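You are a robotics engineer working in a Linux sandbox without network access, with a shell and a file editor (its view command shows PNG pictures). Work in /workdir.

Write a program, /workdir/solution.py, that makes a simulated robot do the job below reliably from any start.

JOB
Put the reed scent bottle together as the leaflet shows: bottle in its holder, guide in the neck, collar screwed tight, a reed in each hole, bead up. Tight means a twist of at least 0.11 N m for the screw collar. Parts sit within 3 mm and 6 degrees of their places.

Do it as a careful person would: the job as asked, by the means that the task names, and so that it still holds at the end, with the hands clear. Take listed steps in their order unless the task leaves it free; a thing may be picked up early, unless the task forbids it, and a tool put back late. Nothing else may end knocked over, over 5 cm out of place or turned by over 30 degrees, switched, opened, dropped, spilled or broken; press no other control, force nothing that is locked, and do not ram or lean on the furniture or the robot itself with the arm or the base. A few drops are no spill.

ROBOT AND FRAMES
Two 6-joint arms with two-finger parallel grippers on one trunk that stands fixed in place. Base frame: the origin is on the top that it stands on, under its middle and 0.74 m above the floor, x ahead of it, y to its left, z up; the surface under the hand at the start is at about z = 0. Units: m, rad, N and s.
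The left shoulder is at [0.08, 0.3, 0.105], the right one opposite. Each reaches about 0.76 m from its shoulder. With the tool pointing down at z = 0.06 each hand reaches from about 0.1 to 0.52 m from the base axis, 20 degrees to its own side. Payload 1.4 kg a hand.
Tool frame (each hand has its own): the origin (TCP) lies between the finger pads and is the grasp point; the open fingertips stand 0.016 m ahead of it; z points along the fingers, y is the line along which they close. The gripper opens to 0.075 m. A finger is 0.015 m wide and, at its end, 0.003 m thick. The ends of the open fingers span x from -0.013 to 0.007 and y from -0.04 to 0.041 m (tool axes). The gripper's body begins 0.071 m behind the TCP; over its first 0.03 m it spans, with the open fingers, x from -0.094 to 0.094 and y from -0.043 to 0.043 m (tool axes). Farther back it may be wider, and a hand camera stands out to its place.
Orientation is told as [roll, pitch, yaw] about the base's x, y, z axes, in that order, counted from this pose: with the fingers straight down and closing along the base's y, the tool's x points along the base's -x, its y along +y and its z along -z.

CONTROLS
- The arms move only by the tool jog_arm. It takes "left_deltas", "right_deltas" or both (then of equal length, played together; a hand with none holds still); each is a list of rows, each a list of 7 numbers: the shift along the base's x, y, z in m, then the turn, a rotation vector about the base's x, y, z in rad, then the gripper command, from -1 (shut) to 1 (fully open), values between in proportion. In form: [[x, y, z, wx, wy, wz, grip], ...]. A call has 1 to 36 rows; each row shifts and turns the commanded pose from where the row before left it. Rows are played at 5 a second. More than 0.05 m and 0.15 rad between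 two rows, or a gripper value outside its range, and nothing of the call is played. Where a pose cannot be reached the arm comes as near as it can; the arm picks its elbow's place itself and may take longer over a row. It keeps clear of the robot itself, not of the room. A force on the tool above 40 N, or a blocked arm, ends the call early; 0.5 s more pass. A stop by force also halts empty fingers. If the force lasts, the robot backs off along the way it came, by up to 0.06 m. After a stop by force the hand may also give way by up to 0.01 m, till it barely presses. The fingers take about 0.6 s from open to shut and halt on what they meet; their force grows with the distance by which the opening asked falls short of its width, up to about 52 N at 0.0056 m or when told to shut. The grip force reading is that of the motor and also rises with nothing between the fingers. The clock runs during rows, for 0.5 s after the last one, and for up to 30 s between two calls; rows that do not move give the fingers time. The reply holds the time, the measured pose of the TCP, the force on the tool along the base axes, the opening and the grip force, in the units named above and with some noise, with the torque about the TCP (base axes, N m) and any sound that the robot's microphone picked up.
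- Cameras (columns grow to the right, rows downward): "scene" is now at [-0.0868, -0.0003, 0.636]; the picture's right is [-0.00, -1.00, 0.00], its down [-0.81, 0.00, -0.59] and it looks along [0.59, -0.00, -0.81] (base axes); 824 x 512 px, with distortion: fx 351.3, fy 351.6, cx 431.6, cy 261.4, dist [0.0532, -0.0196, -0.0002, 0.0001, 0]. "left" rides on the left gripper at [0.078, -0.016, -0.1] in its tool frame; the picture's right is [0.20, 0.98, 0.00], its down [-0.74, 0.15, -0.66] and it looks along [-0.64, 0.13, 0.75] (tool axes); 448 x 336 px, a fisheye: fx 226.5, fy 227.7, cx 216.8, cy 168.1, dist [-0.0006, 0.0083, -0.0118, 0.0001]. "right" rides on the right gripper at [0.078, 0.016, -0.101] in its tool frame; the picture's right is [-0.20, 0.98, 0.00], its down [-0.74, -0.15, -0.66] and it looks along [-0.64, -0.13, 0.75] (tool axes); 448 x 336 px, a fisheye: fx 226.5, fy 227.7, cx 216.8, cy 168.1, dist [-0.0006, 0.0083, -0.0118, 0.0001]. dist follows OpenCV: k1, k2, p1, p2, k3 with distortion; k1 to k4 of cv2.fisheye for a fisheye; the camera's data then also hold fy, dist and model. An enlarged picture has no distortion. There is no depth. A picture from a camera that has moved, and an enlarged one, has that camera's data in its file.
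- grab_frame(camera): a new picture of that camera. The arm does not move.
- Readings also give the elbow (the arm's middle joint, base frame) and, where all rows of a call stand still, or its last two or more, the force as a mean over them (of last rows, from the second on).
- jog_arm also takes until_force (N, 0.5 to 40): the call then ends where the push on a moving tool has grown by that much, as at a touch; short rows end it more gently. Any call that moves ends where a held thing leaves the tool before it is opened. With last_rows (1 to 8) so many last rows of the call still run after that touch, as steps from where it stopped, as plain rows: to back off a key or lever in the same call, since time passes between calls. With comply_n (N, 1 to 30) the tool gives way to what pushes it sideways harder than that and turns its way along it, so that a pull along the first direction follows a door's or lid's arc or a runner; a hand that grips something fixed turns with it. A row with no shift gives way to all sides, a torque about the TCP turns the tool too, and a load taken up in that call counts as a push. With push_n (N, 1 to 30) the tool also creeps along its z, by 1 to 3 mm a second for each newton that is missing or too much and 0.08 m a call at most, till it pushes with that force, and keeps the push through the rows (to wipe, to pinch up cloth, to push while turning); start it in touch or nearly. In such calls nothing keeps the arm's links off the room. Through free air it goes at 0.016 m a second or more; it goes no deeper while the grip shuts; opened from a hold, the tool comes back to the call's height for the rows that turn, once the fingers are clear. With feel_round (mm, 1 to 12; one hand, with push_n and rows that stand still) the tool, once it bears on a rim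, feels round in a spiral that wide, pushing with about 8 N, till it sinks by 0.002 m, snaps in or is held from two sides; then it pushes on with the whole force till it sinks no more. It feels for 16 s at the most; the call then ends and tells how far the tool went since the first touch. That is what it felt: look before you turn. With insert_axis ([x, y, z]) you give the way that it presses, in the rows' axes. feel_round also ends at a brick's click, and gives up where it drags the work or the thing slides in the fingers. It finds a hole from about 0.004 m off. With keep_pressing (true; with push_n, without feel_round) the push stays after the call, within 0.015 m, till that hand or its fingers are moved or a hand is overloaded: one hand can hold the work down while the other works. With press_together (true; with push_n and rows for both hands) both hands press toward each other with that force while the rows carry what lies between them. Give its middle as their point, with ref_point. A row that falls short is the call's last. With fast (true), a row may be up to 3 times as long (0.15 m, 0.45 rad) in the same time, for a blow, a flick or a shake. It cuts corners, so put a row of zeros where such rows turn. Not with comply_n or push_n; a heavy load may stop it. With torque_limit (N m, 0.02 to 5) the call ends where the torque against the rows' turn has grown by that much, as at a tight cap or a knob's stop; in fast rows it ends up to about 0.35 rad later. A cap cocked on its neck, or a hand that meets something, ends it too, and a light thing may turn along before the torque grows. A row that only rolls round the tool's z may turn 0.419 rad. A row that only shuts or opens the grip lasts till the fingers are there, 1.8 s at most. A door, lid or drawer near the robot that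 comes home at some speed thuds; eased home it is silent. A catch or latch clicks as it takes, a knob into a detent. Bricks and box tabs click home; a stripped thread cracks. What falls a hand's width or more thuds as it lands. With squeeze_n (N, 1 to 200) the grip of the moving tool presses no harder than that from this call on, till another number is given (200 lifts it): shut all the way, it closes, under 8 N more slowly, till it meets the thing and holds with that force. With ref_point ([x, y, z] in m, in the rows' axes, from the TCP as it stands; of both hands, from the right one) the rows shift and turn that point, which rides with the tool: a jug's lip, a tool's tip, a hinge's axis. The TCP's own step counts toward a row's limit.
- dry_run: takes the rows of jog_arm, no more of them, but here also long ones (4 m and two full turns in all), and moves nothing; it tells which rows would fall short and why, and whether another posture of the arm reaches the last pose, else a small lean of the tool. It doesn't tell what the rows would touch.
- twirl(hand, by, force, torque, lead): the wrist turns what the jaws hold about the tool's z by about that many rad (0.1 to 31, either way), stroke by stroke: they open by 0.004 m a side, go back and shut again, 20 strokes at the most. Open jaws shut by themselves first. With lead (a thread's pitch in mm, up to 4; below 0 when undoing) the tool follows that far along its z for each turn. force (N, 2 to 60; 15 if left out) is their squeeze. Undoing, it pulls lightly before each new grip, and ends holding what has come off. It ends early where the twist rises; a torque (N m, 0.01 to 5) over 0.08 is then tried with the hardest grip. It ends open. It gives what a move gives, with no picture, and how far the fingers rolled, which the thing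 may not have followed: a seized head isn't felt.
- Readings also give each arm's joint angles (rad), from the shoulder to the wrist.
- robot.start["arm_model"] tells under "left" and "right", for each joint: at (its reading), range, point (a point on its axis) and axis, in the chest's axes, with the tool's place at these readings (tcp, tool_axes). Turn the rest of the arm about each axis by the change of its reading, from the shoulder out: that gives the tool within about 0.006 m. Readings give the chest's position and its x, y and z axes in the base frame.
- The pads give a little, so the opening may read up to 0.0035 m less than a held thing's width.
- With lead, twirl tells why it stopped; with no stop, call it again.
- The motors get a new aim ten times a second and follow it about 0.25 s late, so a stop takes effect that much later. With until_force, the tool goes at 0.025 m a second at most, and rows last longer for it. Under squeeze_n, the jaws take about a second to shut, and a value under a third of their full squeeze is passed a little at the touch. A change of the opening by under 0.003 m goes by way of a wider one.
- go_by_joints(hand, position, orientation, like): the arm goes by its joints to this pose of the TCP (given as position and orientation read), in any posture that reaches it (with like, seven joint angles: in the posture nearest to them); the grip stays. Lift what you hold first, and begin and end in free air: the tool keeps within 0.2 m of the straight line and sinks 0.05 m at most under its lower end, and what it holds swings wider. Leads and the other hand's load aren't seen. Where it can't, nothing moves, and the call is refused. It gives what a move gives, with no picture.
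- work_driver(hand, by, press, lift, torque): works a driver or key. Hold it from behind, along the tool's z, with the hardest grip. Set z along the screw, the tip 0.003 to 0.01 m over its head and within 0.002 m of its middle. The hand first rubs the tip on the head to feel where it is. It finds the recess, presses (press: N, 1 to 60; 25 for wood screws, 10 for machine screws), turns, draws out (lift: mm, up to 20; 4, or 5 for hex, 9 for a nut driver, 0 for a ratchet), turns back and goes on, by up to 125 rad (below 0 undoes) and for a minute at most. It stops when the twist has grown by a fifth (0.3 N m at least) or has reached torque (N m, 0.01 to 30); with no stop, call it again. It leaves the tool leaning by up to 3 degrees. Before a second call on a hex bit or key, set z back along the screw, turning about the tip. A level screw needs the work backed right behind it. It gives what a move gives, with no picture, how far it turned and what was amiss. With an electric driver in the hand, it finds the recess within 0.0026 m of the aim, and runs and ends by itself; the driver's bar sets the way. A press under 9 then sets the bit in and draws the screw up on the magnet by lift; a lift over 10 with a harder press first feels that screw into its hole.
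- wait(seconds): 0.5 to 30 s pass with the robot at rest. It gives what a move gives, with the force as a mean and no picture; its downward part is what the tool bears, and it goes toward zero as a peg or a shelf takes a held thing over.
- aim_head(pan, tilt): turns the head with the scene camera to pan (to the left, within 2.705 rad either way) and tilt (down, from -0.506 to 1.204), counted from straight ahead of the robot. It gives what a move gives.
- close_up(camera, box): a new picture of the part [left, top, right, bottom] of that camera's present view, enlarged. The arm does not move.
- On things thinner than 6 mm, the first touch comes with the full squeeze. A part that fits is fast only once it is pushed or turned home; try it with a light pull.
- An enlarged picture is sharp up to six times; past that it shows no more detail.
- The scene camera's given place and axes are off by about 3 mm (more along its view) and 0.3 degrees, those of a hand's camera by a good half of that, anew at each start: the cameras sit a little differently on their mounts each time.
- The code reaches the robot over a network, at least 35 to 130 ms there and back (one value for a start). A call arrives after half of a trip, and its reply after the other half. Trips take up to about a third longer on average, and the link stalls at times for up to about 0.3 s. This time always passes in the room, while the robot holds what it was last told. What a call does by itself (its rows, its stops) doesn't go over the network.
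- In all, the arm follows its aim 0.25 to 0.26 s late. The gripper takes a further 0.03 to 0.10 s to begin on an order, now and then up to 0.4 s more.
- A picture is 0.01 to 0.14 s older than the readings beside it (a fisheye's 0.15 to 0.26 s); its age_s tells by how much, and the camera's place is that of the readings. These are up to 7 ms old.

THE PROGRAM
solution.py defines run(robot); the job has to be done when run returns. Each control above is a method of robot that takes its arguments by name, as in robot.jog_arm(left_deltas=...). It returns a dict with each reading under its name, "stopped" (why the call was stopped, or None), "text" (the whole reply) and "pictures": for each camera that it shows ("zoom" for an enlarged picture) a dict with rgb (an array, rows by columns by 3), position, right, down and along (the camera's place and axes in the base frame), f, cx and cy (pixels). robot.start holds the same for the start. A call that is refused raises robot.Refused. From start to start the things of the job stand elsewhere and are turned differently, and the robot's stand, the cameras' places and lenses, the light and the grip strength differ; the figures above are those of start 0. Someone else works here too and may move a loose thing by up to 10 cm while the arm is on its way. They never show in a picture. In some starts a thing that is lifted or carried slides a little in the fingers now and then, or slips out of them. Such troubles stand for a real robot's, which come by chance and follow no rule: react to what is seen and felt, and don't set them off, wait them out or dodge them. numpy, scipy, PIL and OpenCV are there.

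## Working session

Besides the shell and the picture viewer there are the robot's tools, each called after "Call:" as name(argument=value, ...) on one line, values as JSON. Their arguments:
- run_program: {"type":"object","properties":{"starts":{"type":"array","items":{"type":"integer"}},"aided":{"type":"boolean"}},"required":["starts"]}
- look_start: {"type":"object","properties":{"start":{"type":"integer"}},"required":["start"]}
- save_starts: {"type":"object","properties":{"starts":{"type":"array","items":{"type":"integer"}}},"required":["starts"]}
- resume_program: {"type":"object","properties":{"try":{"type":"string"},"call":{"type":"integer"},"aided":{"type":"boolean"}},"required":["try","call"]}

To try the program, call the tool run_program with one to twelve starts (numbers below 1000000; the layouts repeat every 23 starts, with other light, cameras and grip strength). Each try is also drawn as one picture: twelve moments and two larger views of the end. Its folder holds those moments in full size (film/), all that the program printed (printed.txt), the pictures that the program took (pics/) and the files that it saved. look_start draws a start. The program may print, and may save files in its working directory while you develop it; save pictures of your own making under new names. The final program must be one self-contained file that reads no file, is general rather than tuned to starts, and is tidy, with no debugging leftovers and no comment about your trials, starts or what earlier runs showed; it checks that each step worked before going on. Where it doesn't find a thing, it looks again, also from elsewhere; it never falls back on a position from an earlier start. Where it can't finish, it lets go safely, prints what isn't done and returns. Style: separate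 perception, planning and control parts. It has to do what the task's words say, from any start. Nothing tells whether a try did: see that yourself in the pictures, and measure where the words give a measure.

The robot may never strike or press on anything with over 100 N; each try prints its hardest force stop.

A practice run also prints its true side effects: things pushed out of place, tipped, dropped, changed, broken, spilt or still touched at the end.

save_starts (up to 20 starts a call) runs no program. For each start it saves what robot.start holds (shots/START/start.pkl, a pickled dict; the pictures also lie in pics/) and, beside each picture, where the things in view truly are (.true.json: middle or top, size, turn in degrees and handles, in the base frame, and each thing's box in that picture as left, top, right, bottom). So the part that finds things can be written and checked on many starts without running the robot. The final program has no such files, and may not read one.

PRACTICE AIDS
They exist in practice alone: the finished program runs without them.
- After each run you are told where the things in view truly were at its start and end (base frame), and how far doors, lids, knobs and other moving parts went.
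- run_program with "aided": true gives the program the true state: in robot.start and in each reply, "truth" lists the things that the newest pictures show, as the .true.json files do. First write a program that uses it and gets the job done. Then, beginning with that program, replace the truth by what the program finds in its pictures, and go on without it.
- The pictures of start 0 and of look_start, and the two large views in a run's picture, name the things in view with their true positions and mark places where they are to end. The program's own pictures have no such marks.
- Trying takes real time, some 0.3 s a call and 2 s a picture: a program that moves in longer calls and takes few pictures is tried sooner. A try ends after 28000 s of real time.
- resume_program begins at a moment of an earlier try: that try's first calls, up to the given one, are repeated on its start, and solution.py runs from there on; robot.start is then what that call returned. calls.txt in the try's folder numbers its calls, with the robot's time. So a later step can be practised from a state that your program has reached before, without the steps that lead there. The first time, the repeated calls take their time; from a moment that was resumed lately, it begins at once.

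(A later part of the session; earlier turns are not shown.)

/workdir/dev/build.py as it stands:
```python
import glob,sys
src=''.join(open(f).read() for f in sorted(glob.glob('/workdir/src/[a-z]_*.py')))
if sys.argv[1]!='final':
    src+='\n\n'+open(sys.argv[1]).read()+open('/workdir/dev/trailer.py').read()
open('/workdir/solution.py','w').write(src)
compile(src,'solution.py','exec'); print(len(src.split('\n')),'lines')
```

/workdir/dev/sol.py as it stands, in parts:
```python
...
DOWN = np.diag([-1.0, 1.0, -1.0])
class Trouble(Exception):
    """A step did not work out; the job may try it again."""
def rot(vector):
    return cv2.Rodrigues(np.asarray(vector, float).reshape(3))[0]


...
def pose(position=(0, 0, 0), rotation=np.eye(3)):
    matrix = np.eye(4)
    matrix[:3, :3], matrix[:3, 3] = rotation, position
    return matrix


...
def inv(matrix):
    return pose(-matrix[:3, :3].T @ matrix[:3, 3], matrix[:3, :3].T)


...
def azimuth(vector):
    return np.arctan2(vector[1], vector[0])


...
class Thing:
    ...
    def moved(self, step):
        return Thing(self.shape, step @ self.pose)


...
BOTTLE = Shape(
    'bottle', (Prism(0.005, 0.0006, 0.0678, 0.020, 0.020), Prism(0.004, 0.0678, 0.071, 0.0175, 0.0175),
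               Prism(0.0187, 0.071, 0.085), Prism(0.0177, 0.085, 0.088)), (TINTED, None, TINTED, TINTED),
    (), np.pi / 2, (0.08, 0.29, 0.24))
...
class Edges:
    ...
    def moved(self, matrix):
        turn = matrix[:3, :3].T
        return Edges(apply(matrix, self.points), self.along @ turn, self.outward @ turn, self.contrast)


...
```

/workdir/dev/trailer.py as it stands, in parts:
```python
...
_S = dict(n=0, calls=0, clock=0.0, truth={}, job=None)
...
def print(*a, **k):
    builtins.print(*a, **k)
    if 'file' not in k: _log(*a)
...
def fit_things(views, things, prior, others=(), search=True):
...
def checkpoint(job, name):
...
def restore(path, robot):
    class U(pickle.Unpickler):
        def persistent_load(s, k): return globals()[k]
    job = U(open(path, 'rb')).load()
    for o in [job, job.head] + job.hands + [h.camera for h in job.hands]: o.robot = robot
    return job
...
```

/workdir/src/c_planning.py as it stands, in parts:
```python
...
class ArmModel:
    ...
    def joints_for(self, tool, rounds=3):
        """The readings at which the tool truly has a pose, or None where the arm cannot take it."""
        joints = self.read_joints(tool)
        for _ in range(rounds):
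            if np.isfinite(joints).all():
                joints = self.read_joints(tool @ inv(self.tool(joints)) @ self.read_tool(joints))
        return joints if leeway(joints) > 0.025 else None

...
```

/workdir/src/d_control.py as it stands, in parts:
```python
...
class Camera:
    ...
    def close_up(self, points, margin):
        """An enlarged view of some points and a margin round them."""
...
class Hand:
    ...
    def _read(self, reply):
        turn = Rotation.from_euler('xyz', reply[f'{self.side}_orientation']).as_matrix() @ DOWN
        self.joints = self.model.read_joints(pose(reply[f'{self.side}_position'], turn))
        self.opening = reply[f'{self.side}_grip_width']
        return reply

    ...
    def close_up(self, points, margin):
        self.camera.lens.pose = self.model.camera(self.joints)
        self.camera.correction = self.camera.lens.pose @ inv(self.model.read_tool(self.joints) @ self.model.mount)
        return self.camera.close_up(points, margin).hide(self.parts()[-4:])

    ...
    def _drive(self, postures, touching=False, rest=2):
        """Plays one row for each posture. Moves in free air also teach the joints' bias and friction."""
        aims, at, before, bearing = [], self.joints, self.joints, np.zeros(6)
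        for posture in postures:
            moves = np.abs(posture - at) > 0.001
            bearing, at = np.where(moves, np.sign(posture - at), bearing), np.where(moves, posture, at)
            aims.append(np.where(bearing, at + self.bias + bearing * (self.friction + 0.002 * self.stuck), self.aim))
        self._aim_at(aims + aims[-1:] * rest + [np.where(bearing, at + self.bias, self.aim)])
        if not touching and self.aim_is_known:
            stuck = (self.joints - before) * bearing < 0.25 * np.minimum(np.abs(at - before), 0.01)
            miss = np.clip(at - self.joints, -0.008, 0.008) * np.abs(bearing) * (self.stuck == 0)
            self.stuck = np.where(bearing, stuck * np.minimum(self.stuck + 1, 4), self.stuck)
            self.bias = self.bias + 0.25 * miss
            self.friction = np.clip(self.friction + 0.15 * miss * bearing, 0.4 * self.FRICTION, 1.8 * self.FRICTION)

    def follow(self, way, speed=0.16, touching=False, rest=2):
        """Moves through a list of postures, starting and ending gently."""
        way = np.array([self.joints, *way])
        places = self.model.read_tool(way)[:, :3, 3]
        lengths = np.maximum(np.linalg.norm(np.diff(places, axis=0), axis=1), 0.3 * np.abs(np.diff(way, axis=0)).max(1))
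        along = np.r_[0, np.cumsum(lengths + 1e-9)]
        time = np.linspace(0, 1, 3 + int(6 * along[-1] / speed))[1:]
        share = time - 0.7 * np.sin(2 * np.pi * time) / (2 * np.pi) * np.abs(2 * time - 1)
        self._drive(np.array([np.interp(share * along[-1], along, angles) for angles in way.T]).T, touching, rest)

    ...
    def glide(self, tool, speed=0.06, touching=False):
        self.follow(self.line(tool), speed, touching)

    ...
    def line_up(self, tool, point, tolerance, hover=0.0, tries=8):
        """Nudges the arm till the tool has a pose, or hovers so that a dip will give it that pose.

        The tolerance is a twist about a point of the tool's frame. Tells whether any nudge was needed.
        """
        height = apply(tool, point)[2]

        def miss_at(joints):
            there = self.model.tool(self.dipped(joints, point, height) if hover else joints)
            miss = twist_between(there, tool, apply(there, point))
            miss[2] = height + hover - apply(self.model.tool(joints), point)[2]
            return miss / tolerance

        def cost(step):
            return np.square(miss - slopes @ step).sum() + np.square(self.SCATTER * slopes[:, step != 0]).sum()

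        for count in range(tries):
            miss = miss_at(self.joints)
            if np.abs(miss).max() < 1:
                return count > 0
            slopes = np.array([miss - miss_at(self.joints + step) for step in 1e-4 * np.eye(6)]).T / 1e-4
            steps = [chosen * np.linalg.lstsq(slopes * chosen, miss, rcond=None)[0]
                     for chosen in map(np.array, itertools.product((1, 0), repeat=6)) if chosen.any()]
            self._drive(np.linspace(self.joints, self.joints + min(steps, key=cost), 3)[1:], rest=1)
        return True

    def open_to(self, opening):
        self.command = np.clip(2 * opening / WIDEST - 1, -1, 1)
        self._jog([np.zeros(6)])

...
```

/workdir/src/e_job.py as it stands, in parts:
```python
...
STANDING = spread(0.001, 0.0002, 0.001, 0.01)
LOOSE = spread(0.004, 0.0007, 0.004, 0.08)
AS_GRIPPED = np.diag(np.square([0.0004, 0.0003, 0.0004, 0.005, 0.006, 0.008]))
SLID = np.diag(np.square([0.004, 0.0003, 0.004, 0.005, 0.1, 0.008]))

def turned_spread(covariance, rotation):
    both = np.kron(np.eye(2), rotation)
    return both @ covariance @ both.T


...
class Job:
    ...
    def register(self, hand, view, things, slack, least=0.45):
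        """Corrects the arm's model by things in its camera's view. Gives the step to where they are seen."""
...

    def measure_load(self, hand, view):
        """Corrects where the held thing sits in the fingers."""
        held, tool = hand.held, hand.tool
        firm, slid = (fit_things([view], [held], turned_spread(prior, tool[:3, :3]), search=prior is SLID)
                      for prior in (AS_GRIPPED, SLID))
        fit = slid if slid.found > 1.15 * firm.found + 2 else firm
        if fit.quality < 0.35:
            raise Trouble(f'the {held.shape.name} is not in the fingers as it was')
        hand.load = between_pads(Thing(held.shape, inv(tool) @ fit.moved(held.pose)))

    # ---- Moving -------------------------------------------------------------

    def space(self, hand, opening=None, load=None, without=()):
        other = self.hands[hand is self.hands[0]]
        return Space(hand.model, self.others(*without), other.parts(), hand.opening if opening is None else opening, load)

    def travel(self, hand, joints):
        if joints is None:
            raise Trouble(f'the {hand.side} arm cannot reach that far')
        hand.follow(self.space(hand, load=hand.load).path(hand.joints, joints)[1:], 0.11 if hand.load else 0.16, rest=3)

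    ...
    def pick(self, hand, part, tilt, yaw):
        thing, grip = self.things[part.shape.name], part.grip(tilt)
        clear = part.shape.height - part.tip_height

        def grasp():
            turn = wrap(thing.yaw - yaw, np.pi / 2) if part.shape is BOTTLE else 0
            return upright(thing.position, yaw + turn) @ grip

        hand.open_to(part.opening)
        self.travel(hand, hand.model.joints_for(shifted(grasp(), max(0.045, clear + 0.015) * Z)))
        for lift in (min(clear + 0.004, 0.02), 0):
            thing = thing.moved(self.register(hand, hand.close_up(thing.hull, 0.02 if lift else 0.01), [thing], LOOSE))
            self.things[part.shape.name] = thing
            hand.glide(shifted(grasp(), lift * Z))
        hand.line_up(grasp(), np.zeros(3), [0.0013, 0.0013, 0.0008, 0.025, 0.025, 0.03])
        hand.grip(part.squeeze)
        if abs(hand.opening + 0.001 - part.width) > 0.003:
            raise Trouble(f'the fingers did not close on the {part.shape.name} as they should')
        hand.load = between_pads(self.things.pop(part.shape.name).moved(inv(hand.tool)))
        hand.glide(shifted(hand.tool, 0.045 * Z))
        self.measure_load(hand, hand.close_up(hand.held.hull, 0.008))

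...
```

```bash
cd /workdir; cut -c1-190 runs/014_start0/log.txt | tail -n +18; tail -3 runs/014_start0/calls.txt | cut -c1-200; for s in 1 2 3; do grep -E "line_up|end;|CHECK" runs/014_start$s/log.txt | cut -c1-150; done
```

```text
[13 17s] head [ 0.   0.  -1.8]
[15 17s]   fit 011_bottle_fit_any_yaw q 0.88 n 102 [ -0.9  -0.4  -0.1  -1.   -0.8 -94.1] sd [0.2 0.1 0.3 1.4 1.5 5.5]
[15 17s]   fit 012_bottle_fit_any_yaw q 0.88 n 102 [-0.9 -0.4 -0.1 -1.1 -0.8 35.6] sd [0.2 0.1 0.3 1.4 1.5 5.5]
[15 17s] bottle left 0.15 5.87796965398805 6.282172441249432
[15 17s] calibrate left
[17 39s]   fit 013_holder_register q 1.00 n 111 [-3.   2.7  1.9 -5.  10.4  0.1] sd [0.1 0.1 0.2 3.4 4.3 1.8]
[19 43s]   fit 014_holder_register q 1.00 n 108 [-2.9  0.3  0.5 -8.6  3.1 -3.8] sd [0.1 0.1 0.2 4.9 2.1 2. ]
[19 43s] pick left bottle  
[22 48s]   fit 015_bottle_register q 0.79 n 85 [ 0.6  0.1 -0.4  1.6 16.5  0.6] sd [0.1 0.1 0.2 2.3 3.  4.6]
[24 51s]   fit 016_bottle_register q 0.81 n 94 [-0.9 -0.6  0.8 -1.4 -2.  -2.7] sd [0.1 0.1 0.2 2.2 3.1 4.2]
[25 53s]   line_up 0 calls [ 0.4 -0.5  0.8 -2.8 -6.  -0.3] -> [ 0.4 -0.5  0.8 -2.8 -6.  -0.3]
[26 54s]   grip width 49.6 force 41.0
[28 57s]   fit 017_bottle_genexpr q 0.75 n 59 [ 0.2  0.3 -0.2 -4.8 -2.8 -3.9] sd [0.1 0.1 0.1 2.1 3.4 5.1]
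[28 57s]   fit 018_bottle_genexpr q 0.72 n 57 [ 0.2  0.3 -0.2 -5.6 -6.5 -5.6] sd [0.2 0.1 0.1 2.1 4.2 5.3]
[28 57s] put left bottle 
[30 62s]   fit 019_holder_register q 0.99 n 76 [-0.2  0.1  0.4 -4.5 -3.9 -3. ] sd [0.1 0.1 0.2 5.6 2.5 1.5]
[30 62s]   fit 020_bottle_genexpr q 0.44 n 35 [-0.   0.5  0.3 -1.3  2.1 -7.5] sd [0.1 0.1 0.1 2.4 3.8 5.6]
[30 62s]   fit 021_bottle_genexpr q 0.47 n 37 [-0.   0.5  0.3 -1.5  4.6 -7.2] sd [0.2 0.1 0.2 2.5 5.2 5.7]
[32 65s]   fit 022_holder_register q 0.99 n 73 [-0.6 -0.2  0.5 -2.6  0.1 -2. ] sd [0.1 0.1 0.2 5.3 2.3 1.5]
[32 65s]   fit 023_bottle_genexpr q 0.53 n 42 [-0.4  0.5  0.3 -2.7  3.9 -3.8] sd [0.2 0.1 0.1 2.5 3.9 5.8]
[32 65s]   fit 024_bottle_genexpr q 0.54 n 43 [-0.5  0.4  0.5 -4.   3.9 -2.8] sd [0.2 0.1 0.2 2.7 5.3 5.8]
[40 76s]   line_up 8 calls [  0.4  -0.5   0.   -5.4 -10.   -2.8] -> [  1.   -1.1   0.   -5.6 -11.2  -1.8]
[41 76s]   fit 025_holder_register q 1.00 n 70 [-0.   0.4  0.  -0.9  0.7 -0.6] sd [0.1 0.1 0.2 5.  2.2 1.5]
[41 76s]   fit 026_bottle_genexpr q 0.58 n 46 [ 0.1  0.3 -0.  -2.5 -1.4 -2.7] sd [0.2 0.1 0.1 2.6 3.8 5.6]
[41 76s]   fit 027_bottle_genexpr q 0.57 n 46 [-0.   0.3  0.  -2.9 -3.5 -1.8] sd [0.2 0.1 0.2 2.6 5.3 5.7]
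[49 88s]   line_up 8 calls [ 1.1 -0.8  0.  -6.4 -9.7 -1.3] -> [-0.2 -0.2 -0.  -7.5 -5.2 -4.1]
[50 88s]   fit 028_holder_register q 1.00 n 74 [ 0.3  0.6  0.1  0.  -1.  -0.1] sd [0.1 0.1 0.2 4.7 2.1 1.4]
[50 88s]   fit 029_bottle_genexpr q 0.52 n 43 [-1.   0.3 -0.8 -4.1  1.3 -1.4] sd [0.2 0.1 0.1 2.6 3.8 5.7]
[50 88s]   fit 030_bottle_genexpr q 0.52 n 42 [-1.5  0.1  0.7 -1.2  8.7 -1.5] sd [0.3 0.1 0.2 3.4 6.6 5.7]
[58 100s]   line_up 8 calls [ 1.   0.3 -0.  -5.6 -5.4 -3.6] -> [ 0.6 -0.4 -0.  -7.2 -3.1  3.3]
[59 100s]   fit 031_holder_register q 0.99 n 73 [ 0.   0.  -0.1 -1.2  0.4 -0.5] sd [0.1 0.1 0.2 4.4 2.  1.4]
[59 100s]   fit 032_bottle_genexpr q 0.52 n 43 [ 0.3  0.2  0.1 -3.2 -5.3  0.8] sd [0.2 0.1 0.1 2.7 3.9 6.3]
[59 100s]   fit 033_bottle_genexpr q 0.65 n 52 [ 0.2  0.2  1.3 -7.4  4.1  2.3] sd [0.2 0.1 0.2 2.9 5.8 5.9]
[67 111s]   line_up 8 calls [  0.7  -0.8  -0.  -10.5  -9.8   3.1] -> [-0.2 -0.  -0.  -4.8 -4.7 -8.4]
[68 113s] dipped to [ 0.9 -0.3 25.8] 13.783621862145289
[69 116s] sunk to [ 1.1  0.3 12.6] 0.6142142821775869
[70 116s]   fit 034_holder_register q 1.00 n 73 [-0.1 -0.1 -0.5  1.  -0.5  0.2] sd [0.1 0.1 0.2 4.7 2.1 1.5]
[70 116s]   fit 035_bottle_genexpr q 0.47 n 38 [-0.   0.1  0.1 -3.3 -2.2  0.3] sd [0.2 0.1 0.2 3.7 5.4 7. ]
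[70 116s]   fit 036_bottle_genexpr q 0.42 n 34 [  0.6   0.5  -0.2  -0.8 -21.3  -2.2] sd [ 0.2  0.1  0.2  3.2 10.2  6.7]
[70 116s] seen at [ 0.9  0.2 13.2] 1.245302398531288
[72 120s] park left
[74 127s]   fit 037_bottle_fit_any_yaw q 0.42 n 35 [  0.1   0.    0.4 -15.1  -5.5 -31.4] sd [ 0.8  0.1  1.   3.8 15.6  8.9]
[74 127s]   fit 038_bottle_fit_any_yaw q 0.93 n 79 [ 0.3  0.4 -0.  -9.6  1.6 17.5] sd [ 0.6  0.1  0.7  3.2 11.2  4.3]
[74 127s] left [-1.6 -0.4  2.5 -4.9 15.9  3.2 12.3  0.1 -0.   0.1 -0.1 -0.3  1.   0.1  0.   2.  -4.7 -0.2  0.8 -0.6 -0.1 -3.5 -0.2 -0.5 -0.8 -0.4  0.2] friction [ 5.4 20.2 18.7 23.8 19.8 14.
[74 127s] right [ 0.   0.   0.   0.   0.   0.   0.   0.   0.   0.   0.   0.   0.   0.   0.   0.   0.   0.   0.   0.   0.   3.1 -0.2 -1.5  0.   0.   0. ] friction [ 6. 17. 16. 22. 21. 12.]
[74 127s] CHECKPOINT bottle
[76 127s]   fit 039_guide_fit_any_yaw q 0.96 n 201 [ -0.6  -0.3  -0.1  -0.8   0.1 121.2] sd [0.2 0.2 0.3 1.8 1.8 4.4]
[76 127s]   fit 040_guide_fit_any_yaw q 0.98 n 208 [ -0.6  -0.3  -0.1  -0.7   0.1 -18. ] sd [0.2 0.2 0.3 1.8 1.8 4.3]
[76 127s] guide left 0.3 0.436600179151864 5.4967742778519835
[76 127s] pick left guide  
[79 135s]   fit 041_guide_register q 0.89 n 198 [-1.1  2.9 -0.5 11.5  4.6  1.7] sd [0.2 0.1 0.2 4.  4.  4.7]
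[81 137s]   fit 042_guide_register q 0.89 n 188 [-0.2  1.  -0.4  3.  -0.4  2.9] sd [0.2 0.1 0.2 3.4 3.4 4.8]
[83 141s]   line_up 1 calls [-1.6  1.6 -0.4  0.3  2.3  5.9] -> [-1.   0.1 -0.3  0.3  2.3 -0.1]
[84 143s]   grip width 30.2 force 19.9
[86 145s]   fit 043_guide_genexpr q 0.75 n 126 [-0.3  0.7  0.4  5.1  0.2 -3.2] sd [0.2 0.1 0.2 3.3 3.4 4.4]
[86 145s]   fit 044_guide_genexpr q 0.75 n 127 [-0.4  0.7  0.4  5.2  0.2 -4.1] sd [0.2 0.1 0.2 3.5 4.  4.4]
[86 145s] put left guide 
[88 152s]   fit 045_holder_register q 1.00 n 50 [ 0.2 -2.4  0.4 -6.3 -1.   1.5] sd [0.1 0.1 0.2 4.1 3.6 2.4]
[88 152s]   fit 046_guide_genexpr q 0.58 n 96 [ 0.3  0.1  0.2  1.9 -0.1 -0.2] sd [0.2 0.1 0.2 4.1 3.9 5.1]
[88 152s]   fit 047_guide_genexpr q 0.58 n 96 [ 0.2  0.1  0.2  3.8  1.3 -0.2] sd [0.3 0.2 0.3 5.  4.9 5.1]
[90 154s]   fit 048_holder_register q 1.00 n 69 [ 1.6  0.9  0.1 -3.9 -0.5  3.9] sd [0.1 0.1 0.2 2.4 3.5 1.6]
[90 154s]   fit 049_guide_genexpr q 0.55 n 91 [ 0.5  0.6  0.1  0.5 -0.3  0.4] sd [0.2 0.1 0.2 4.  3.9 5.3]
[90 154s]   fit 050_guide_genexpr q 0.55 n 91 [0.3 0.8 0.3 2.1 1.  0.1] sd [0.3 0.2 0.3 4.9 4.9 5.3]
[97 164s]   line_up 7 calls [ -0.5   0.6  -0.  -16.9  -9.6  -2.1] -> [ -0.2  -0.   -0.  -11.9   7.2  28.3]
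[98 164s]   fit 051_holder_register q 0.98 n 53 [ 0.1 -1.1  0.1 -3.2 -1.1 -1.3] sd [0.1 0.1 0.2 3.2 3.4 2. ]
[98 164s]   fit 052_guide_genexpr q 0.55 n 92 [ 0.5  0.5 -0.1  1.8  0.8 -0.8] sd [0.2 0.2 0.2 4.  3.9 5.2]
[98 164s]   fit 053_guide_genexpr q 0.55 n 92 [ 0.4  0.5 -0.   4.4  2.5 -0.9] sd [0.3 0.2 0.3 4.9 4.9 5.2]
[101 169s]   line_up 3 calls [ -1.   -1.6  -0.  -14.8   5.7  27.1] -> [  0.3  -0.1  -0.   -2.3  -5.1 -27.6]
[102 169s]   fit 054_holder_register q 1.00 n 71 [ 0.4  0.6  0.3  0.2 -0.   4. ] sd [0.1 0.1 0.2 2.3 2.5 1.5]
[102 169s]   fit 055_guide_genexpr q 0.51 n 85 [ 0.4  0.6 -0.   0.6 -1.3 -1.2] sd [0.2 0.1 0.2 4.  4.  5.3]
[102 169s]   fit 056_guide_genexpr q 0.52 n 86 [ 0.1  0.8  0.2  2.3  0.1 -1.7] sd [0.3 0.2 0.3 4.9 5.  5.4]
[103 171s]   line_up 1 calls [  0.7   0.8  -0.   -0.7  -4.2 -26.6] -> [ 0.1  0.2 -0.  -5.   0.5 -5.7]
[104 171s]   fit 057_holder_register q 1.00 n 68 [ 0.1  0.1 -0.1 -3.1  1.   1. ] sd [0.1 0.1 0.2 2.3 3.  1.6]
[104 171s]   fit 058_guide_genexpr q 0.52 n 87 [ 0.3  0.6 -0.1  1.3 -0.9 -0.1] sd [0.2 0.1 0.2 4.  4.  5.3]
[104 171s]   fit 059_guide_genexpr q 0.52 n 88 [0.1 0.8 0.1 3.5 1.1 0.1] sd [0.3 0.2 0.3 4.9 5.  5.3]
[104 171s]   line_up 0 calls [ 0.2  0.1 -0.  -7.1  0.8 -5. ] -> [ 0.2  0.1 -0.  -7.1  0.8 -5. ]
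[105 173s] dipped to [ 0.9  0.2 92.8] 2.3368534710421636
[106 175s] sunk to [ 0.2  0.4 91.1] 0.5588830138778117
[107 175s]   fit 060_holder_register q 1.00 n 73 [ 0.7  0.3  0.1 -3.4 -1.5  1.3] sd [0.1 0.1 0.2 2.3 2.5 1.3]
[107 175s]   fit 061_guide_genexpr q 0.57 n 95 [ 0.6  0.4  0.2  1.8  0.8 -0.8] sd [0.2 0.2 0.2 4.1 4.  5.4]
[107 175s]   fit 062_guide_genexpr q 0.58 n 95 [ 0.4  0.6  0.4  4.8  3.8 -0.9] sd [0.3 0.3 0.3 5.3 5.2 5.3]
[107 175s] seen at [ 0.6  0.9 91.2] 0.7004559553426826
[109 179s] park left
[111 185s]   fit 063_guide_fit_any_yaw q 0.90 n 195 [   0.2    1.1   -0.1   -5.2    2.  -134.7] sd [0.6 0.  0.7 3.9 4.4 4.4]
[111 185s]   fit 064_guide_fit_any_yaw q 0.90 n 195 [ 0.2  1.1 -0.1 -5.4  1.9  4.6] sd [0.6 0.  0.7 3.9 4.4 4.4]
[111 185s] left [-4.2  1.9  3.5 -2.  15.1  4.4 17.8  0.  13.5 -1.9  0.3  0.1  3.8  1.9 -0.8  2.7 -4.9 -0.   1.1 -5.2 -0.2 -3.6 -0.1 -0.4  0.4  0.6  0. ] friction [ 7.5 24.  19.4 25.9 20.4 15
[111 185s] right [ 0.   0.   0.   0.   0.   0.   0.   0.   0.   0.   0.   0.   0.   0.   0.   0.   0.   0.   0.   0.   0.   3.1 -0.2 -1.5  0.   0.   0. ] friction [ 6. 17. 16. 22. 21. 12.]
[111 185s] CHECKPOINT guide
[113 185s]   fit 065_collar_fit_any_yaw q 0.97 n 173 [ -0.2  -0.    0.    0.   -0.8 -19.5] sd [ 0.2  0.1  0.3  1.7  1.7 97.9]
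[113 185s] collar left 0.3 -0.01891573725050173 5.4967742778519835
[113 185s] pick left collar  
[116 192s]   fit 066_collar_register q 0.89 n 168 [ -1.4   1.3   0.1  12.    2.  -14.6] sd [ 0.1  0.   0.2  3.4  2.9 78.8]
[118 194s]   fit 067_collar_register q 0.94 n 173 [ 1.  -0.3  0.2 -2.6  0.1  0.9] sd [ 0.1  0.   0.1  2.9  2.5 80.4]
[121 199s]   line_up 2 calls [-0.1  0.3  1.6  0.8 -1.5 -3.2] -> [ 0.5  0.4  0.7 -1.1 -1.5  4.2]
[122 201s]   grip width 48.5 force 24.3
[124 204s]   fit 068_collar_genexpr q 0.89 n 132 [ 0.2  0.6 -0.2  1.2 -0.  -0.4] sd [0.1 0.  0.1 2.8 2.4 7.6]
[124 204s]   fit 069_collar_genexpr q 0.89 n 133 [ 0.2  0.6 -0.3  1.2 -0.5 -0.5] sd [0.2 0.  0.1 2.8 2.7 7.6]
[124 204s] put left collar 
[126 210s]   fit 070_holder_register q 0.98 n 43 [ 0.2 -2.1 -0.3 -3.4 -0.6 -1.8] sd [0.1 0.1 0.2 3.8 3.6 2.6]
[126 210s]   fit 071_collar_genexpr q 0.86 n 126 [ 0.7  0.3  0.1 -1.2 -2.1 -0.3] sd [0.1 0.1 0.1 3.2 3.3 7.6]
[126 210s]   fit 072_collar_genexpr q 0.86 n 127 [ 0.8  0.2  0.1 -2.7 -3.3 -0.2] sd [0.2 0.1 0.2 3.5 3.6 7.6]
[128 212s]   fit 073_holder_register q 1.00 n 59 [ 0.2 -0.8  0.4 -3.9 -1.5 -0.2] sd [0.1 0.1 0.2 2.8 3.3 1.9]
[128 212s]   fit 074_collar_genexpr q 0.85 n 127 [ 0.6  0.7 -0.1  1.3  0.2 -0.3] sd [0.1 0.1 0.1 3.2 3.  7.6]
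[128 212s]   fit 075_collar_genexpr q 0.85 n 127 [ 0.6  0.8 -0.1  1.7  0.6 -0.3] sd [0.2 0.1 0.2 3.4 3.2 7.6]
[134 221s]   line_up 6 calls [ -1.1  -0.5  -0.  -16.9 -13.5  -0.7] -> [ -0.4  -0.3  -0.    1.7  -6.5 -25. ]
[135 221s]   fit 076_holder_register q 1.00 n 73 [ 0.1 -0.   0.1 -2.4 -0.1  1. ] sd [0.1 0.1 0.2 2.3 2.4 1.4]
[135 221s]   fit 077_collar_genexpr q 0.81 n 119 [ 0.4  0.3  0.   1.5 -0.8 -0.6] sd [0.1 0.1 0.1 3.1 3.3 7.6]
[135 221s]   fit 078_collar_genexpr q 0.80 n 119 [ 0.5  0.3 -0.   1.4 -1.  -0.6] sd [0.2 0.1 0.2 3.5 3.8 7.6]
[135 221s]   line_up 0 calls [ -0.3   0.1  -0.    0.2  -6.9 -24.5] -> [ -0.3   0.1  -0.    0.2  -6.9 -24.5]
[136 223s] dipped to [ 0.1  0.4 99.8] 5.759301339611916
[137 226s] sunk to [ 0.3 -0.3 94.4] 0.41805724366883457
[138 226s]   fit 079_holder_register q 0.99 n 66 [ 0.5  0.4 -0.3 -0.6 -1.2  1.2] sd [0.1 0.1 0.2 2.7 2.2 1.5]
[138 226s]   fit 080_collar_genexpr q 0.88 n 130 [ 0.4  0.6 -0.   3.6  0.9 -0.7] sd [0.1 0.1 0.1 3.2 3.2 7.6]
[138 226s]   fit 081_collar_genexpr q 0.87 n 130 [ 0.4  0.6  0.   5.   2.2 -0.8] sd [0.2 0.1 0.2 3.5 3.6 7.6]
[138 226s] seen at [ 0.8  0.  94.8] 0.7501145460243747
[140 230s] park left
[142 236s]   fit 082_collar_fit_any_yaw q 0.94 n 176 [-0.1  0.6  0.1  5.1 -5.1  1.4] sd [ 0.5  0.   0.6  3.6  3.1 99.8]
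[142 236s] left [-5.   0.8  5.8 -1.2 15.6  5.5 22.4 -2.4 17.9 -0.5  0.  -0.4  3.5  0.8 -0.2  3.4 -5.1 -0.1  0.5 -6.6 -0.2 -3.7 -0.1 -0.3  1.   1.  -0.2] friction [ 8.5 21.6 20.6 23.8 19.8 12
[142 236s] right [ 0.   0.   0.   0.   0.   0.   0.   0.   0.   0.   0.   0.   0.   0.   0.   0.   0.   0.   0.   0.   0.   3.1 -0.2 -1.5  0.   0.   0. ] friction [ 6. 17. 16. 22. 21. 12.]
[142 236s] CHECKPOINT collar
[142 236s] end; wall 400 s, of it in calls 363 s
140 229.7 s jog_arm
141 235.5 s jog_arm
142 235.5 s close_up
[27 60s]   line_up 2 calls [-0.1  1.2  4.3 12.3 -4.3 -0.9] -> [-0.1 -0.1  0.7  8.  -3.1 -1.6]
[36 76s]   line_up 2 calls [  2.9   0.7  -0.   11.8 -20.2  -6. ] -> [ 0.3 -0.2 -0.  10.2 -9.2 -3.9]
[37 76s]   line_up 0 calls [-0.4 -0.3 -0.   9.1  0.6 -2.4] -> [-0.4 -0.3 -0.   9.1  0.6 -2.4]
[44 92s] CHECKPOINT bottle
[52 108s]   line_up 0 calls [-0.5 -0.6 -0.1  3.6 -2.2  3.6] -> [-0.5 -0.6 -0.1  3.6 -2.2  3.6]
[60 122s]   line_up 1 calls [  1.1   0.1  -0.    6.9 -13.9  -0.1] -> [  0.3   0.1  -0.    6.1 -11.7  -2.1]
[63 126s]   line_up 2 calls [  0.7  -0.4  -0.    6.8 -12.3  -2.8] -> [  0.5  -0.4  -0.   10.9 -11.4 -25.2]
[64 126s]   line_up 0 calls [  0.2   0.3  -0.   11.1 -11.3 -24.1] -> [  0.2   0.3  -0.   11.1 -11.3 -24.1]
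[71 139s] CHECKPOINT guide
[82 159s]   line_up 2 calls [ 0.2  2.4  5.6 17.5 -8.2  1.4] -> [-0.6 -0.2 -0.6  6.1 -4.2  3.1]
[92 178s]   line_up 3 calls [  0.2   0.8  -0.    6.8 -12.    2.3] -> [  0.1   0.3  -0.    6.9 -11.7 -69.8]
[93 178s]   line_up 0 calls [ -0.    0.3  -0.    8.  -12.1 -70.2] -> [ -0.    0.3  -0.    8.  -12.1 -70.2]
[100 192s] CHECKPOINT collar
[100 192s] end; wall 306 s, of it in calls 267 s
[27 57s]   line_up 1 calls [ 1.   1.7  0.9  5.4  0.6 -1.7] -> [ 0.4 -0.  -0.3 -8.9  4.2 -1.6]
[36 72s]   line_up 2 calls [  0.5   1.5   0.   14.8 -12.2   0.9] -> [-0.1  0.6  0.   2.9  1.5  2.8]
[45 83s]   line_up 8 calls [ 0.1  0.9  0.   3.4 -0.7  0.8] -> [0.5 0.3 0.  3.9 0.8 4.7]
[48 87s]   line_up 2 calls [-0.2  0.7  0.   3.7  3.2  9.3] -> [ 0.5 -0.   0.   3.   2.3  5.3]
[51 90s]   line_up 2 calls [ 0.7 -0.5  0.   2.6  3.2  1.4] -> [-0.1 -0.5  0.   2.   5.5 11.4]
[58 105s] CHECKPOINT bottle
[67 122s]   line_up 1 calls [-0.2 -0.1 -1.4 -4.8  0.9  2. ] -> [ 0.3  0.4  0.3 -3.5  1.2  1.3]
[75 137s]   line_up 1 calls [ -0.6   1.7   0.   22.8 -24.4  -2.4] -> [ 0.   0.3  0.  -3.4 -6.  24.7]
[76 137s]   line_up 0 calls [ 0.1  0.4  0.  -1.4 -7.  24.8] -> [ 0.1  0.4  0.  -1.4 -7.  24.8]
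[83 151s] CHECKPOINT guide
[94 171s]   line_up 3 calls [-0.3  0.3 -1.6 -6.1 -2.1  3.3] -> [-0.   0.  -0.  -8.  -1.6  5.3]
[102 185s]   line_up 1 calls [  0.2   0.8   0.   11.6 -20.9   0.5] -> [ 0.1  0.5  0.  -7.5 -4.2 11.7]
[103 185s]   line_up 0 calls [ 0.2  0.4  0.  -8.5 -3.1 11.7] -> [ 0.2  0.4  0.  -8.5 -3.1 11.7]
[110 200s] CHECKPOINT collar
[110 200s] end; wall 320 s, of it in calls 287 s
[28 59s]   line_up 3 calls [ 0.5 -1.4 -1.6 -5.1  4.1  1.1] -> [-0.7 -0.1 -0.8  0.3 10.   1.1]
[41 80s]   line_up 6 calls [  1.8   1.1   0.   13.7 -26.8  -0. ] -> [-0.2 -0.   0.  -3.  -0.4  4.1]
[43 81s]   line_up 1 calls [-0.6  0.5  0.  -2.5  5.2  4.5] -> [ 0.3 -0.2  0.  -5.7 -0.2 -2.4]
[44 81s]   line_up 0 calls [ 0.1 -0.2  0.  -5.7  3.  -0.9] -> [ 0.1 -0.2  0.  -5.7  3.  -0.9]
[51 97s] CHECKPOINT bottle
[63 120s]   line_up 3 calls [ 1.   1.1 -0.9  0.3 -1.1  1.1] -> [ 0.5 -0.5 -0.5 -7.1  1.7 -3.1]
[73 136s]   line_up 3 calls [ -1.2  -1.   -0.   18.4 -19.8   0.8] -> [ 0.  -0.5 -0.   6.8 -3.5 -4.6]
[74 136s]   line_up 0 calls [-0.1 -0.4 -0.   8.6 -4.5 -4.5] -> [-0.1 -0.4 -0.   8.6 -4.5 -4.5]
[81 150s] CHECKPOINT guide
[86 162s] end; wall 258 s, of it in calls 224 s
```

View /workdir/runs/014_start0/film.png

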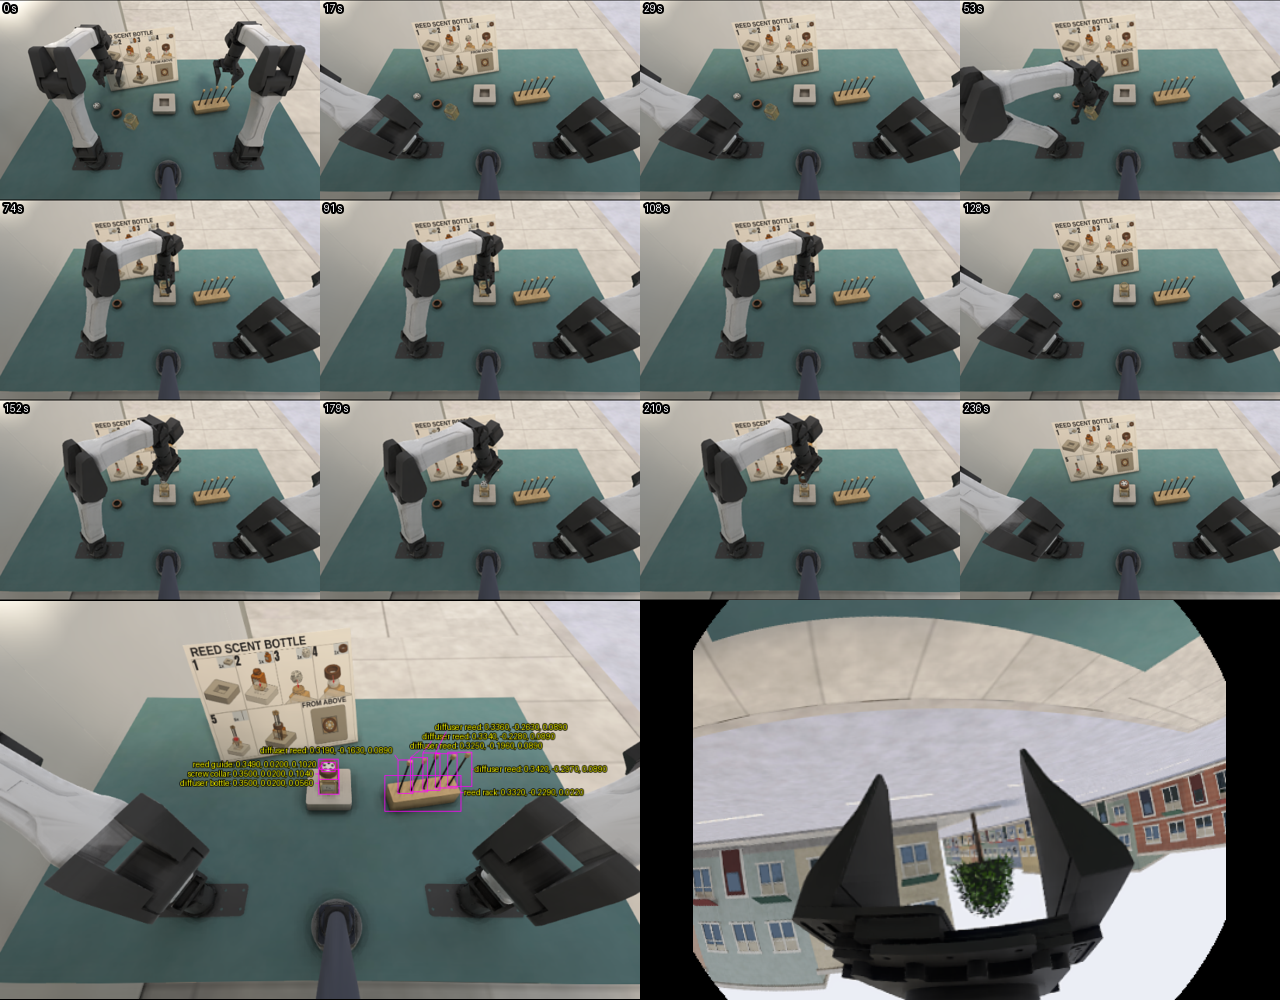

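```bash
cd /workdir && awk '$1>=33 && $1<=58' runs/014_start0/moves.txt | sed 's/bias.*F/F/' | cut -c1-150; awk '$1>=37 && $1<=46' runs/014_start2/moves.txt | sed 's/bias.*F/F/' | cut -c1-150
```

```text
33 left 0 2 want [  0.  -13.1  -2.7   0.    0.    0. ] miss [ -0.4 -10.8  -0.1   2.9   1.2   1.1] F [1.3, -1.7, -1.7]
34 left 0 2 want [  0.  -12.9   3.3   0.    0.    0. ] miss [  0.4 -13.3  -1.4  -2.7  -1.2  -1. ] F [2.2, -1.5, -0.8]
35 left 0 2 want [  0.  -11.4  -4.5   0.    0.    0. ] miss [ -0.8 -10.5   2.8   1.7   0.5  -0.3] F [3.0, -2.9, 0.0]
36 left 0 2 want [  0.  -12.    5.2   0.    0.    2.5] miss [ -0.5 -13.3  -0.3  -1.8   1.    2.2] F [1.0, -0.8, -0.3]
37 left 0 2 want [  0.  -13.5   0.    0.    0.    6.8] miss [  0.7 -12.5  -1.1   0.9   0.7  -0.8] F [0.6, 0.2, -2.6]
38 left 0 2 want [  0.  -11.1  -3.3   0.    0.  -11.1] miss [  1.1 -11.4   7.1  -0.1  -0.8  -2.4] F [1.4, -1.6, -0.6]
39 left 0 2 want [  0.  -11.    6.5   0.    0.   -5.4] miss [  1.  -11.9   7.5  -1.4  -1.4  -4.4] F [1.9, -1.6, -0.9]
40 left 0 2 want [  0.  -10.8   5.8   0.    0.   -5. ] miss [-2.  -9.4 -7.8  0.9  0.8 -5. ] F [-1.2, 0.9, -2.3]
42 left 0 2 want [  0.  -10.5  -5.8   0.    0.   -2.5] miss [  1.8 -11.    1.2  -1.9  -0.9   0. ] F [0.3, 1.8, -2.6]
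43 left 0 2 want [  0.  -10.3   0.    0.    3.4   5.4] miss [ 0.3 -9.9 -0.3  1.  -1.4 -1.7] F [1.5, -1.1, -0.8]
44 left 0 2 want [  0.  -10.1   0.    0.    0.    0. ] miss [-0.9 -8.7 -1.9  1.8  1.6  1. ] F [3.0, -3.1, 0.2]
45 left 0 2 want [ 0.  -9.9  0.   0.   0.   0. ] miss [-0.9 -9.6 -0.1 -0.2 -0.  -0.1] F [4.4, -3.0, 0.1]
46 left 0 2 want [ 0.  -9.5  0.   0.  -3.1 -4.2] miss [ 1.2 -9.2 -0.6  0.2 -3.2 -4.4] F [2.0, -3.3, -1.0]
47 left 0 2 want [ 0.  -9.6  0.   0.   0.   0. ] miss [ 0.  -9.6  0.   0.   0.   0. ] F [2.5, -1.6, -0.7]
48 left 0 2 want [ 0.  -9.6  0.   0.   0.   0. ] miss [-0.2 -9.3 -0.1 -0.2  0.   0.2] F [1.8, -2.8, -0.1]
49 left 0 2 want [ 0.  -9.4  0.   0.   0.   0. ] miss [-0.3 -9.4  0.   0.   0.   0.3] F [1.7, -1.5, -1.3]
51 left 0 2 want [  0.  -12.1   0.    0.    4.6   4. ] miss [ -0.5 -12.3   0.5  -1.1   2.1   0.5] F [1.3, -2.1, -1.0]
52 left 0 2 want [ 0.  -9.7 -3.4  0.   0.  -7.4] miss [ 0.5 -9.2 -3.8  1.1 -0.1 -1.8] F [2.9, -2.0, -0.3]
53 left 0 2 want [ 0.  -9.8 -2.8  0.   0.  -3.8] miss [ -2.1 -12.1   1.   -3.2  -0.3   1.1] F [0.5, -0.4, -1.6]
54 left 0 2 want [  0.  -11.4   0.    0.    0.   14.4] miss [  0.2 -10.9  -0.4   0.6   0.8   7.3] F [1.3, -1.2, 0.3]
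55 left 0 2 want [  0.  -11.1   0.    0.    0.    4.5] miss [  1.1 -10.5  -0.4   0.8  -2.   -1.4] F [3.4, -3.1, 0.6]
56 left 0 2 want [  0.  -10.8   0.    0.    0.   -2.1] miss [  0.4 -12.1   1.9  -1.9   1.5  -0.6] F [0.6, -0.4, -1.5]
57 left 0 2 want [  0.  -10.8   0.    0.    0.   -3.7] miss [ 2.1 -7.7 -4.8  3.2 -1.2 -2.7] F [0.9, -1.5, 0.0]
58 left 0 2 want [  0.   -8.2  -4.    0.    0.  -13.4] miss [-1.9 -7.  -6.3  2.7  1.9 -2.5] F [1.5, -1.4, -1.0]
38 right 0 2 want [  0.    0.    0.    0.    0.  -10.9] miss [ 0.9  0.3 -0.3 -0.2 -0.  -6.8] F [-0.1, 0.3, -1.4]
39 right 0 2 want [ 3.8  3.7 -2.9  0.   0.   0. ] miss [ 2.7  3.1 -3.1  1.   0.  -0.9] F [-0.7, 0.1, -1.2]
40 right 0 2 want [ 0.   0.   0.   0.   0.  -6.6] miss [ 1.   0.  -0.  -0.  -0.  -5.5] F [0.5, 0.4, -0.4]
41 right 0 2 want [ 3.   0.   0.   0.   0.  -2.9] miss [ 2.9  0.3 -0.6  0.2 -0.   0.2] F [-0.6, -0.2, -1.0]
42 right 0 2 want [2.8 0.  0.  0.  0.  0. ] miss [ 2.5  0.4  0.1 -0.5 -0.   0.2] F [-0.6, 0.1, -2.3]
43 right 0 2 want [ 3.5  2.7 -3.   0.   0.   5.2] miss [-1.6 -4.2 -2.4 -0.5  1.5  3.3] F [1.0, -0.1, -0.7]
44 right 0 2 want [ 0.  -3.7 -2.9  0.   0.   0. ] miss [ 3.4 -6.1  4.1 -0.4 -0.9  0.5] F [0.7, 1.7, -1.4]
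45 right 0 2 want [ 2.4 -5.   3.3  0.   0.   3.2] miss [-0.3 11.8 -4.1  0.9  0.8  4.9] F [-1.0, -0.3, -1.7]
```

```bash
cd /workdir && python3 - <<'E'
s=open('src/d_control.py').read()
old=s[s.index("            stuck = (self.joints - before)"):s.index("    def follow(")]
new='''            stuck = (self.joints - before) * bearing < 0.25 * np.minimum(np.abs(at - before), 0.01)
            miss = np.clip(at - self.joints + 0.002 * bearing * self.stuck, -0.02, 0.02) * np.abs(bearing)
            scatter = np.clip(miss, -0.005, 0.005)
            self.stuck = np.where(bearing, stuck * np.minimum(self.stuck + 1, 2), self.stuck)
            self.bias = np.clip(self.bias + 0.2 * scatter + 0.6 * (miss - scatter), -0.05, 0.05)
            self.friction = np.clip(self.friction + 0.15 * scatter * bearing, 0.4 * self.FRICTION, 1.8 * self.FRICTION)

'''
s=s.replace(old,new)
s=s.replace('''            if np.abs(miss).max() < 1:
                return count > 0''','''            if np.abs(miss).max() < (1 + 0.1 * (count - 1) if count else 1.3):
                return count > 0''')
open('src/d_control.py','w').write(s)
s=open('src/e_job.py').read()
i=s.index("    def measure_load"); j=s.index("    # ---- Moving")
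s=s[:i]+'''    def measure_load(self, hand, view, afresh=False):
        """Finds where the held thing sits in the fingers; unless afresh, only a clear slide counts."""
        held, tool = hand.held, hand.tool
        firm, slid = (fit_things([view], [held], turned_spread(prior, tool[:3, :3]), search=prior is SLID)
                      for prior in (AS_GRIPPED, SLID))
        has_slid = slid.found > 1.2 * firm.found + 4
        fit = slid if has_slid else firm
        if fit.quality < 0.3:
            raise Trouble(f'the {held.shape.name} is not in the fingers as it was')
        if afresh or has_slid or held.shape is not BOTTLE:
            hand.load = Thing(held.shape, inv(tool) @ fit.moved(held.pose))

'''+s[j:]
s=s.replace("self.measure_load(hand, hand.close_up(hand.held.hull, 0.008))","self.measure_load(hand, hand.close_up(hand.held.hull, 0.008), afresh=True)")
s=s.replace("[0.0004, 0.0003, 0.0004, 0.005, 0.006, 0.008]","[0.0005, 0.0006, 0.0005, 0.005, 0.006, 0.008]").replace("[0.004, 0.0003, 0.004, 0.005, 0.1, 0.008]","[0.004, 0.0006, 0.004, 0.005, 0.1, 0.008]")
open('src/e_job.py','w').write(s)
E
cat > dev/m3.py <<'E'
TRACED=[]
def MAIN(robot):
    job=restore('/workdir/runs/014_start1/state_collar.pkl',robot)
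    hand=job.hands[1]; holder=job.things['holder']
    def tool_at(z,yaw): return pose(holder.position+z*Z,rot(yaw*Z)@DOWN)
    yaw=azimuth(holder.position-hand.model.base)
    hand.open_to(.062)
    job.travel(hand,hand.model.joints_for(tool_at(.148,yaw)))
    for z in (.13,.113):
        holder=holder.moved(job.register(hand,hand.close_up(holder.hull,.005),[holder],STANDING)); hand.glide(tool_at(z,yaw))
    hand.line_up(tool_at(.113,yaw),np.zeros(3),[.0007,.0007,.001,.015,.015,.2])
    checkpoint(job,'ready')
    for k in range(8):
        r=robot.twirl(hand=hand.side,by=3.0,force=15,torque=0.2,lead=3.5); hand._read(r)
        print(r['text'] if k<1 else r['text'][:400]); print(hand.joints*1000,(hand.tool[:3,3]-holder.position)*1000, hand.tool[:2,2]*1000)
        robot.grab_frame(camera=hand.side)
        print([t for t in r.get('truth',_S['truth']).get('things',[]) if 'collar' in t['name']] if isinstance(_S['truth'],dict) else [t for t in _S['truth'] if 'collar' in t['name'] or 'holder' in t['name']])
        if 'tight' in r['text'] or r['stopped']: break
E
python3 dev/build.py dev/m3.py
```

```text
1550 lines
```

Call:
resume_program(try="014_start1", call=100, aided=true)

```text
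start 1: the program ran to its end; ended at 402 s after 16 calls; force stops 0; side effects: none; picture: runs/015_start1/film.png
truly, at the start (base frame, m): diffuser bottle middle [0.231, 0.047, 0.044], turned -166.0 degrees; reed guide middle [0.144, -0.116, 0.011], turned 161.0 degrees; diffuser reed middle [0.213, -0.319, 0.089], turned -55.0 degrees; diffuser reed middle [0.233, -0.347, 0.089], turned -55.0 degrees; diffuser reed middle [0.252, -0.375, 0.089], turned -55.0 degrees; diffuser reed middle [0.272, -0.403, 0.089], turned -55.0 degrees; diffuser reed middle [0.291, -0.431, 0.089], turned -55.0 degrees; screw collar middle [0.24, 0.18, 0.01], turned 15.0 degrees; reed rack middle [0.253, -0.373, 0.022], turned -55.0 degrees; leaflet middle [0.516, -0.096, 0.133], turned -81.0 degrees
truly, at the end (base frame, m): diffuser bottle middle [0.3, -0.18, 0.056], turned 89.0 degrees; reed guide middle [0.3, -0.18, 0.102], turned 121.0 degrees; diffuser reed middle [0.213, -0.319, 0.089], turned -55.0 degrees; diffuser reed middle [0.233, -0.347, 0.089], turned -55.0 degrees; diffuser reed middle [0.252, -0.375, 0.089], turned -55.0 degrees; diffuser reed middle [0.272, -0.403, 0.089], turned -55.0 degrees; diffuser reed middle [0.291, -0.431, 0.089], turned -55.0 degrees; screw collar middle [0.3, -0.18, 0.098], turned -24.0 degrees; bottle holder middle [0.3, -0.18, 0.016], turned -90.0 degrees; reed rack middle [0.253, -0.373, 0.022], turned -55.0 degrees; leaflet middle [0.516, -0.096, 0.133], turned -81.0 degrees
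9, 0.019], 'yaw': 6.0, 'tilt': 0, 'foot_top_z': [0.092, 0.111]}, {'name': 'bottle holder', 'centre': [0.3, -0.18, 0.016], 'size': [0.12, 0.12, 0.032], 'yaw': -90.0, 'tilt': 0, 'foot_top_z': [0.0, 0.032]}]
clock: 298.9
left_position: [0.1593, 0.5021, 0.2729]
left_orientation: [0.026, -0.731, 1.1]
left_ft_force: [0.2, -0.9, 0.7]
left_mean force: [-0.16, -0.05, -0.01]
left_wrist_torque: [-0.01, 0.05, 0.0]
left_grip_width: 0.075
left_gripper_force: 0.1
left_joint angles: [-1.094, -0.508, 0.0, 1.705, 1.215, 1.599, 0.003]
left_elbow: [0.0094, 0.2047, 0.3393]
right_position: [0.2973, -0.1807, 0.1043]
righ
[  312.7   -28.8  1932.8  1221.3   -19.3 -1457.4] [ -6.4   1.  104. ] [ 43.4 -17.3]
[{'name': 'screw collar', 'centre': [0.3, -0.18, 0.1], 'size': [0.049, 0.049, 0.019], 'yaw': -161.0, 'tilt': 0, 'foot_top_z': [0.09, 0.109]}, {'name': 'bottle holder', 'centre': [0.3, -0.18, 0.016], 'size': [0.12, 0.12, 0.032], 'yaw': -90.0, 'tilt': 0, 'foot_top_z': [0.0, 0.032]}]
clock: 328.1
left_position: [0.1593, 0.5021, 0.2729]
left_orientation: [0.024, -0.731, 1.098]
left_ft_force: [-0.3, -0.4, -0.8]
left_mean force: [0.15, -0.17, 0.22]
left_wrist_torque: [-0.04, -0.01, -0.03]
left_grip_width: 0.075
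left_gripper_force: 0.1
left_joint angles: [-1.094, -0.508, 0.0, 1.705, 1.215, 1.599, 0.003]
left_elbow: [0.0094, 0.2047, 0.3393]
right_position: [0.2985, -0.1777, 0.1005]
[  325.7    27.1  1893.2  1217.    -13.3 -1250.7] [ -4.8   3.4 100.1] [ 30.4 -15. ]
[{'name': 'screw collar', 'centre': [0.3, -0.18, 0.098], 'size': [0.049, 0.049, 0.019], 'yaw': 37.0, 'tilt': 0, 'foot_top_z': [0.089, 0.108]}, {'name': 'bottle holder', 'centre': [0.3, -0.18, 0.016], 'size': [0.12, 0.12, 0.032], 'yaw': -90.0, 'tilt': 0, 'foot_top_z': [0.0, 0.032]}]
clock: 401.4
left_position: [0.1593, 0.5021, 0.2729]
left_orientation: [0.024, -0.731, 1.098]
left_ft_force: [0.0, -0.3, 0.1]
left_mean force: [-0.09, -0.11, -0.1]
left_wrist_torque: [0.01, 0.0, -0.01]
left_grip_width: 0.075
left_gripper_force: 0.2
left_joint angles: [-1.094, -0.508, 0.0, 1.705, 1.215, 1.599, 0.003]
left_elbow: [0.0094, 0.2047, 0.3393]
right_position: [0.2937, -0.1785, 0.0975]
rig
[ 432.6  116.4 1808.1 1208.3  -32.2 -413.8] [-6.5  1.7 97. ] [ 43.6 -27.3]
[{'name': 'screw collar', 'centre': [0.3, -0.18, 0.098], 'size': [0.049, 0.049, 0.019], 'yaw': -24.0, 'tilt': 0, 'foot_top_z': [0.088, 0.107]}, {'name': 'bottle holder', 'centre': [0.3, -0.18, 0.016], 'size': [0.12, 0.12, 0.032], 'yaw': -90.0, 'tilt': 0, 'foot_top_z': [0.0, 0.032]}]
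```

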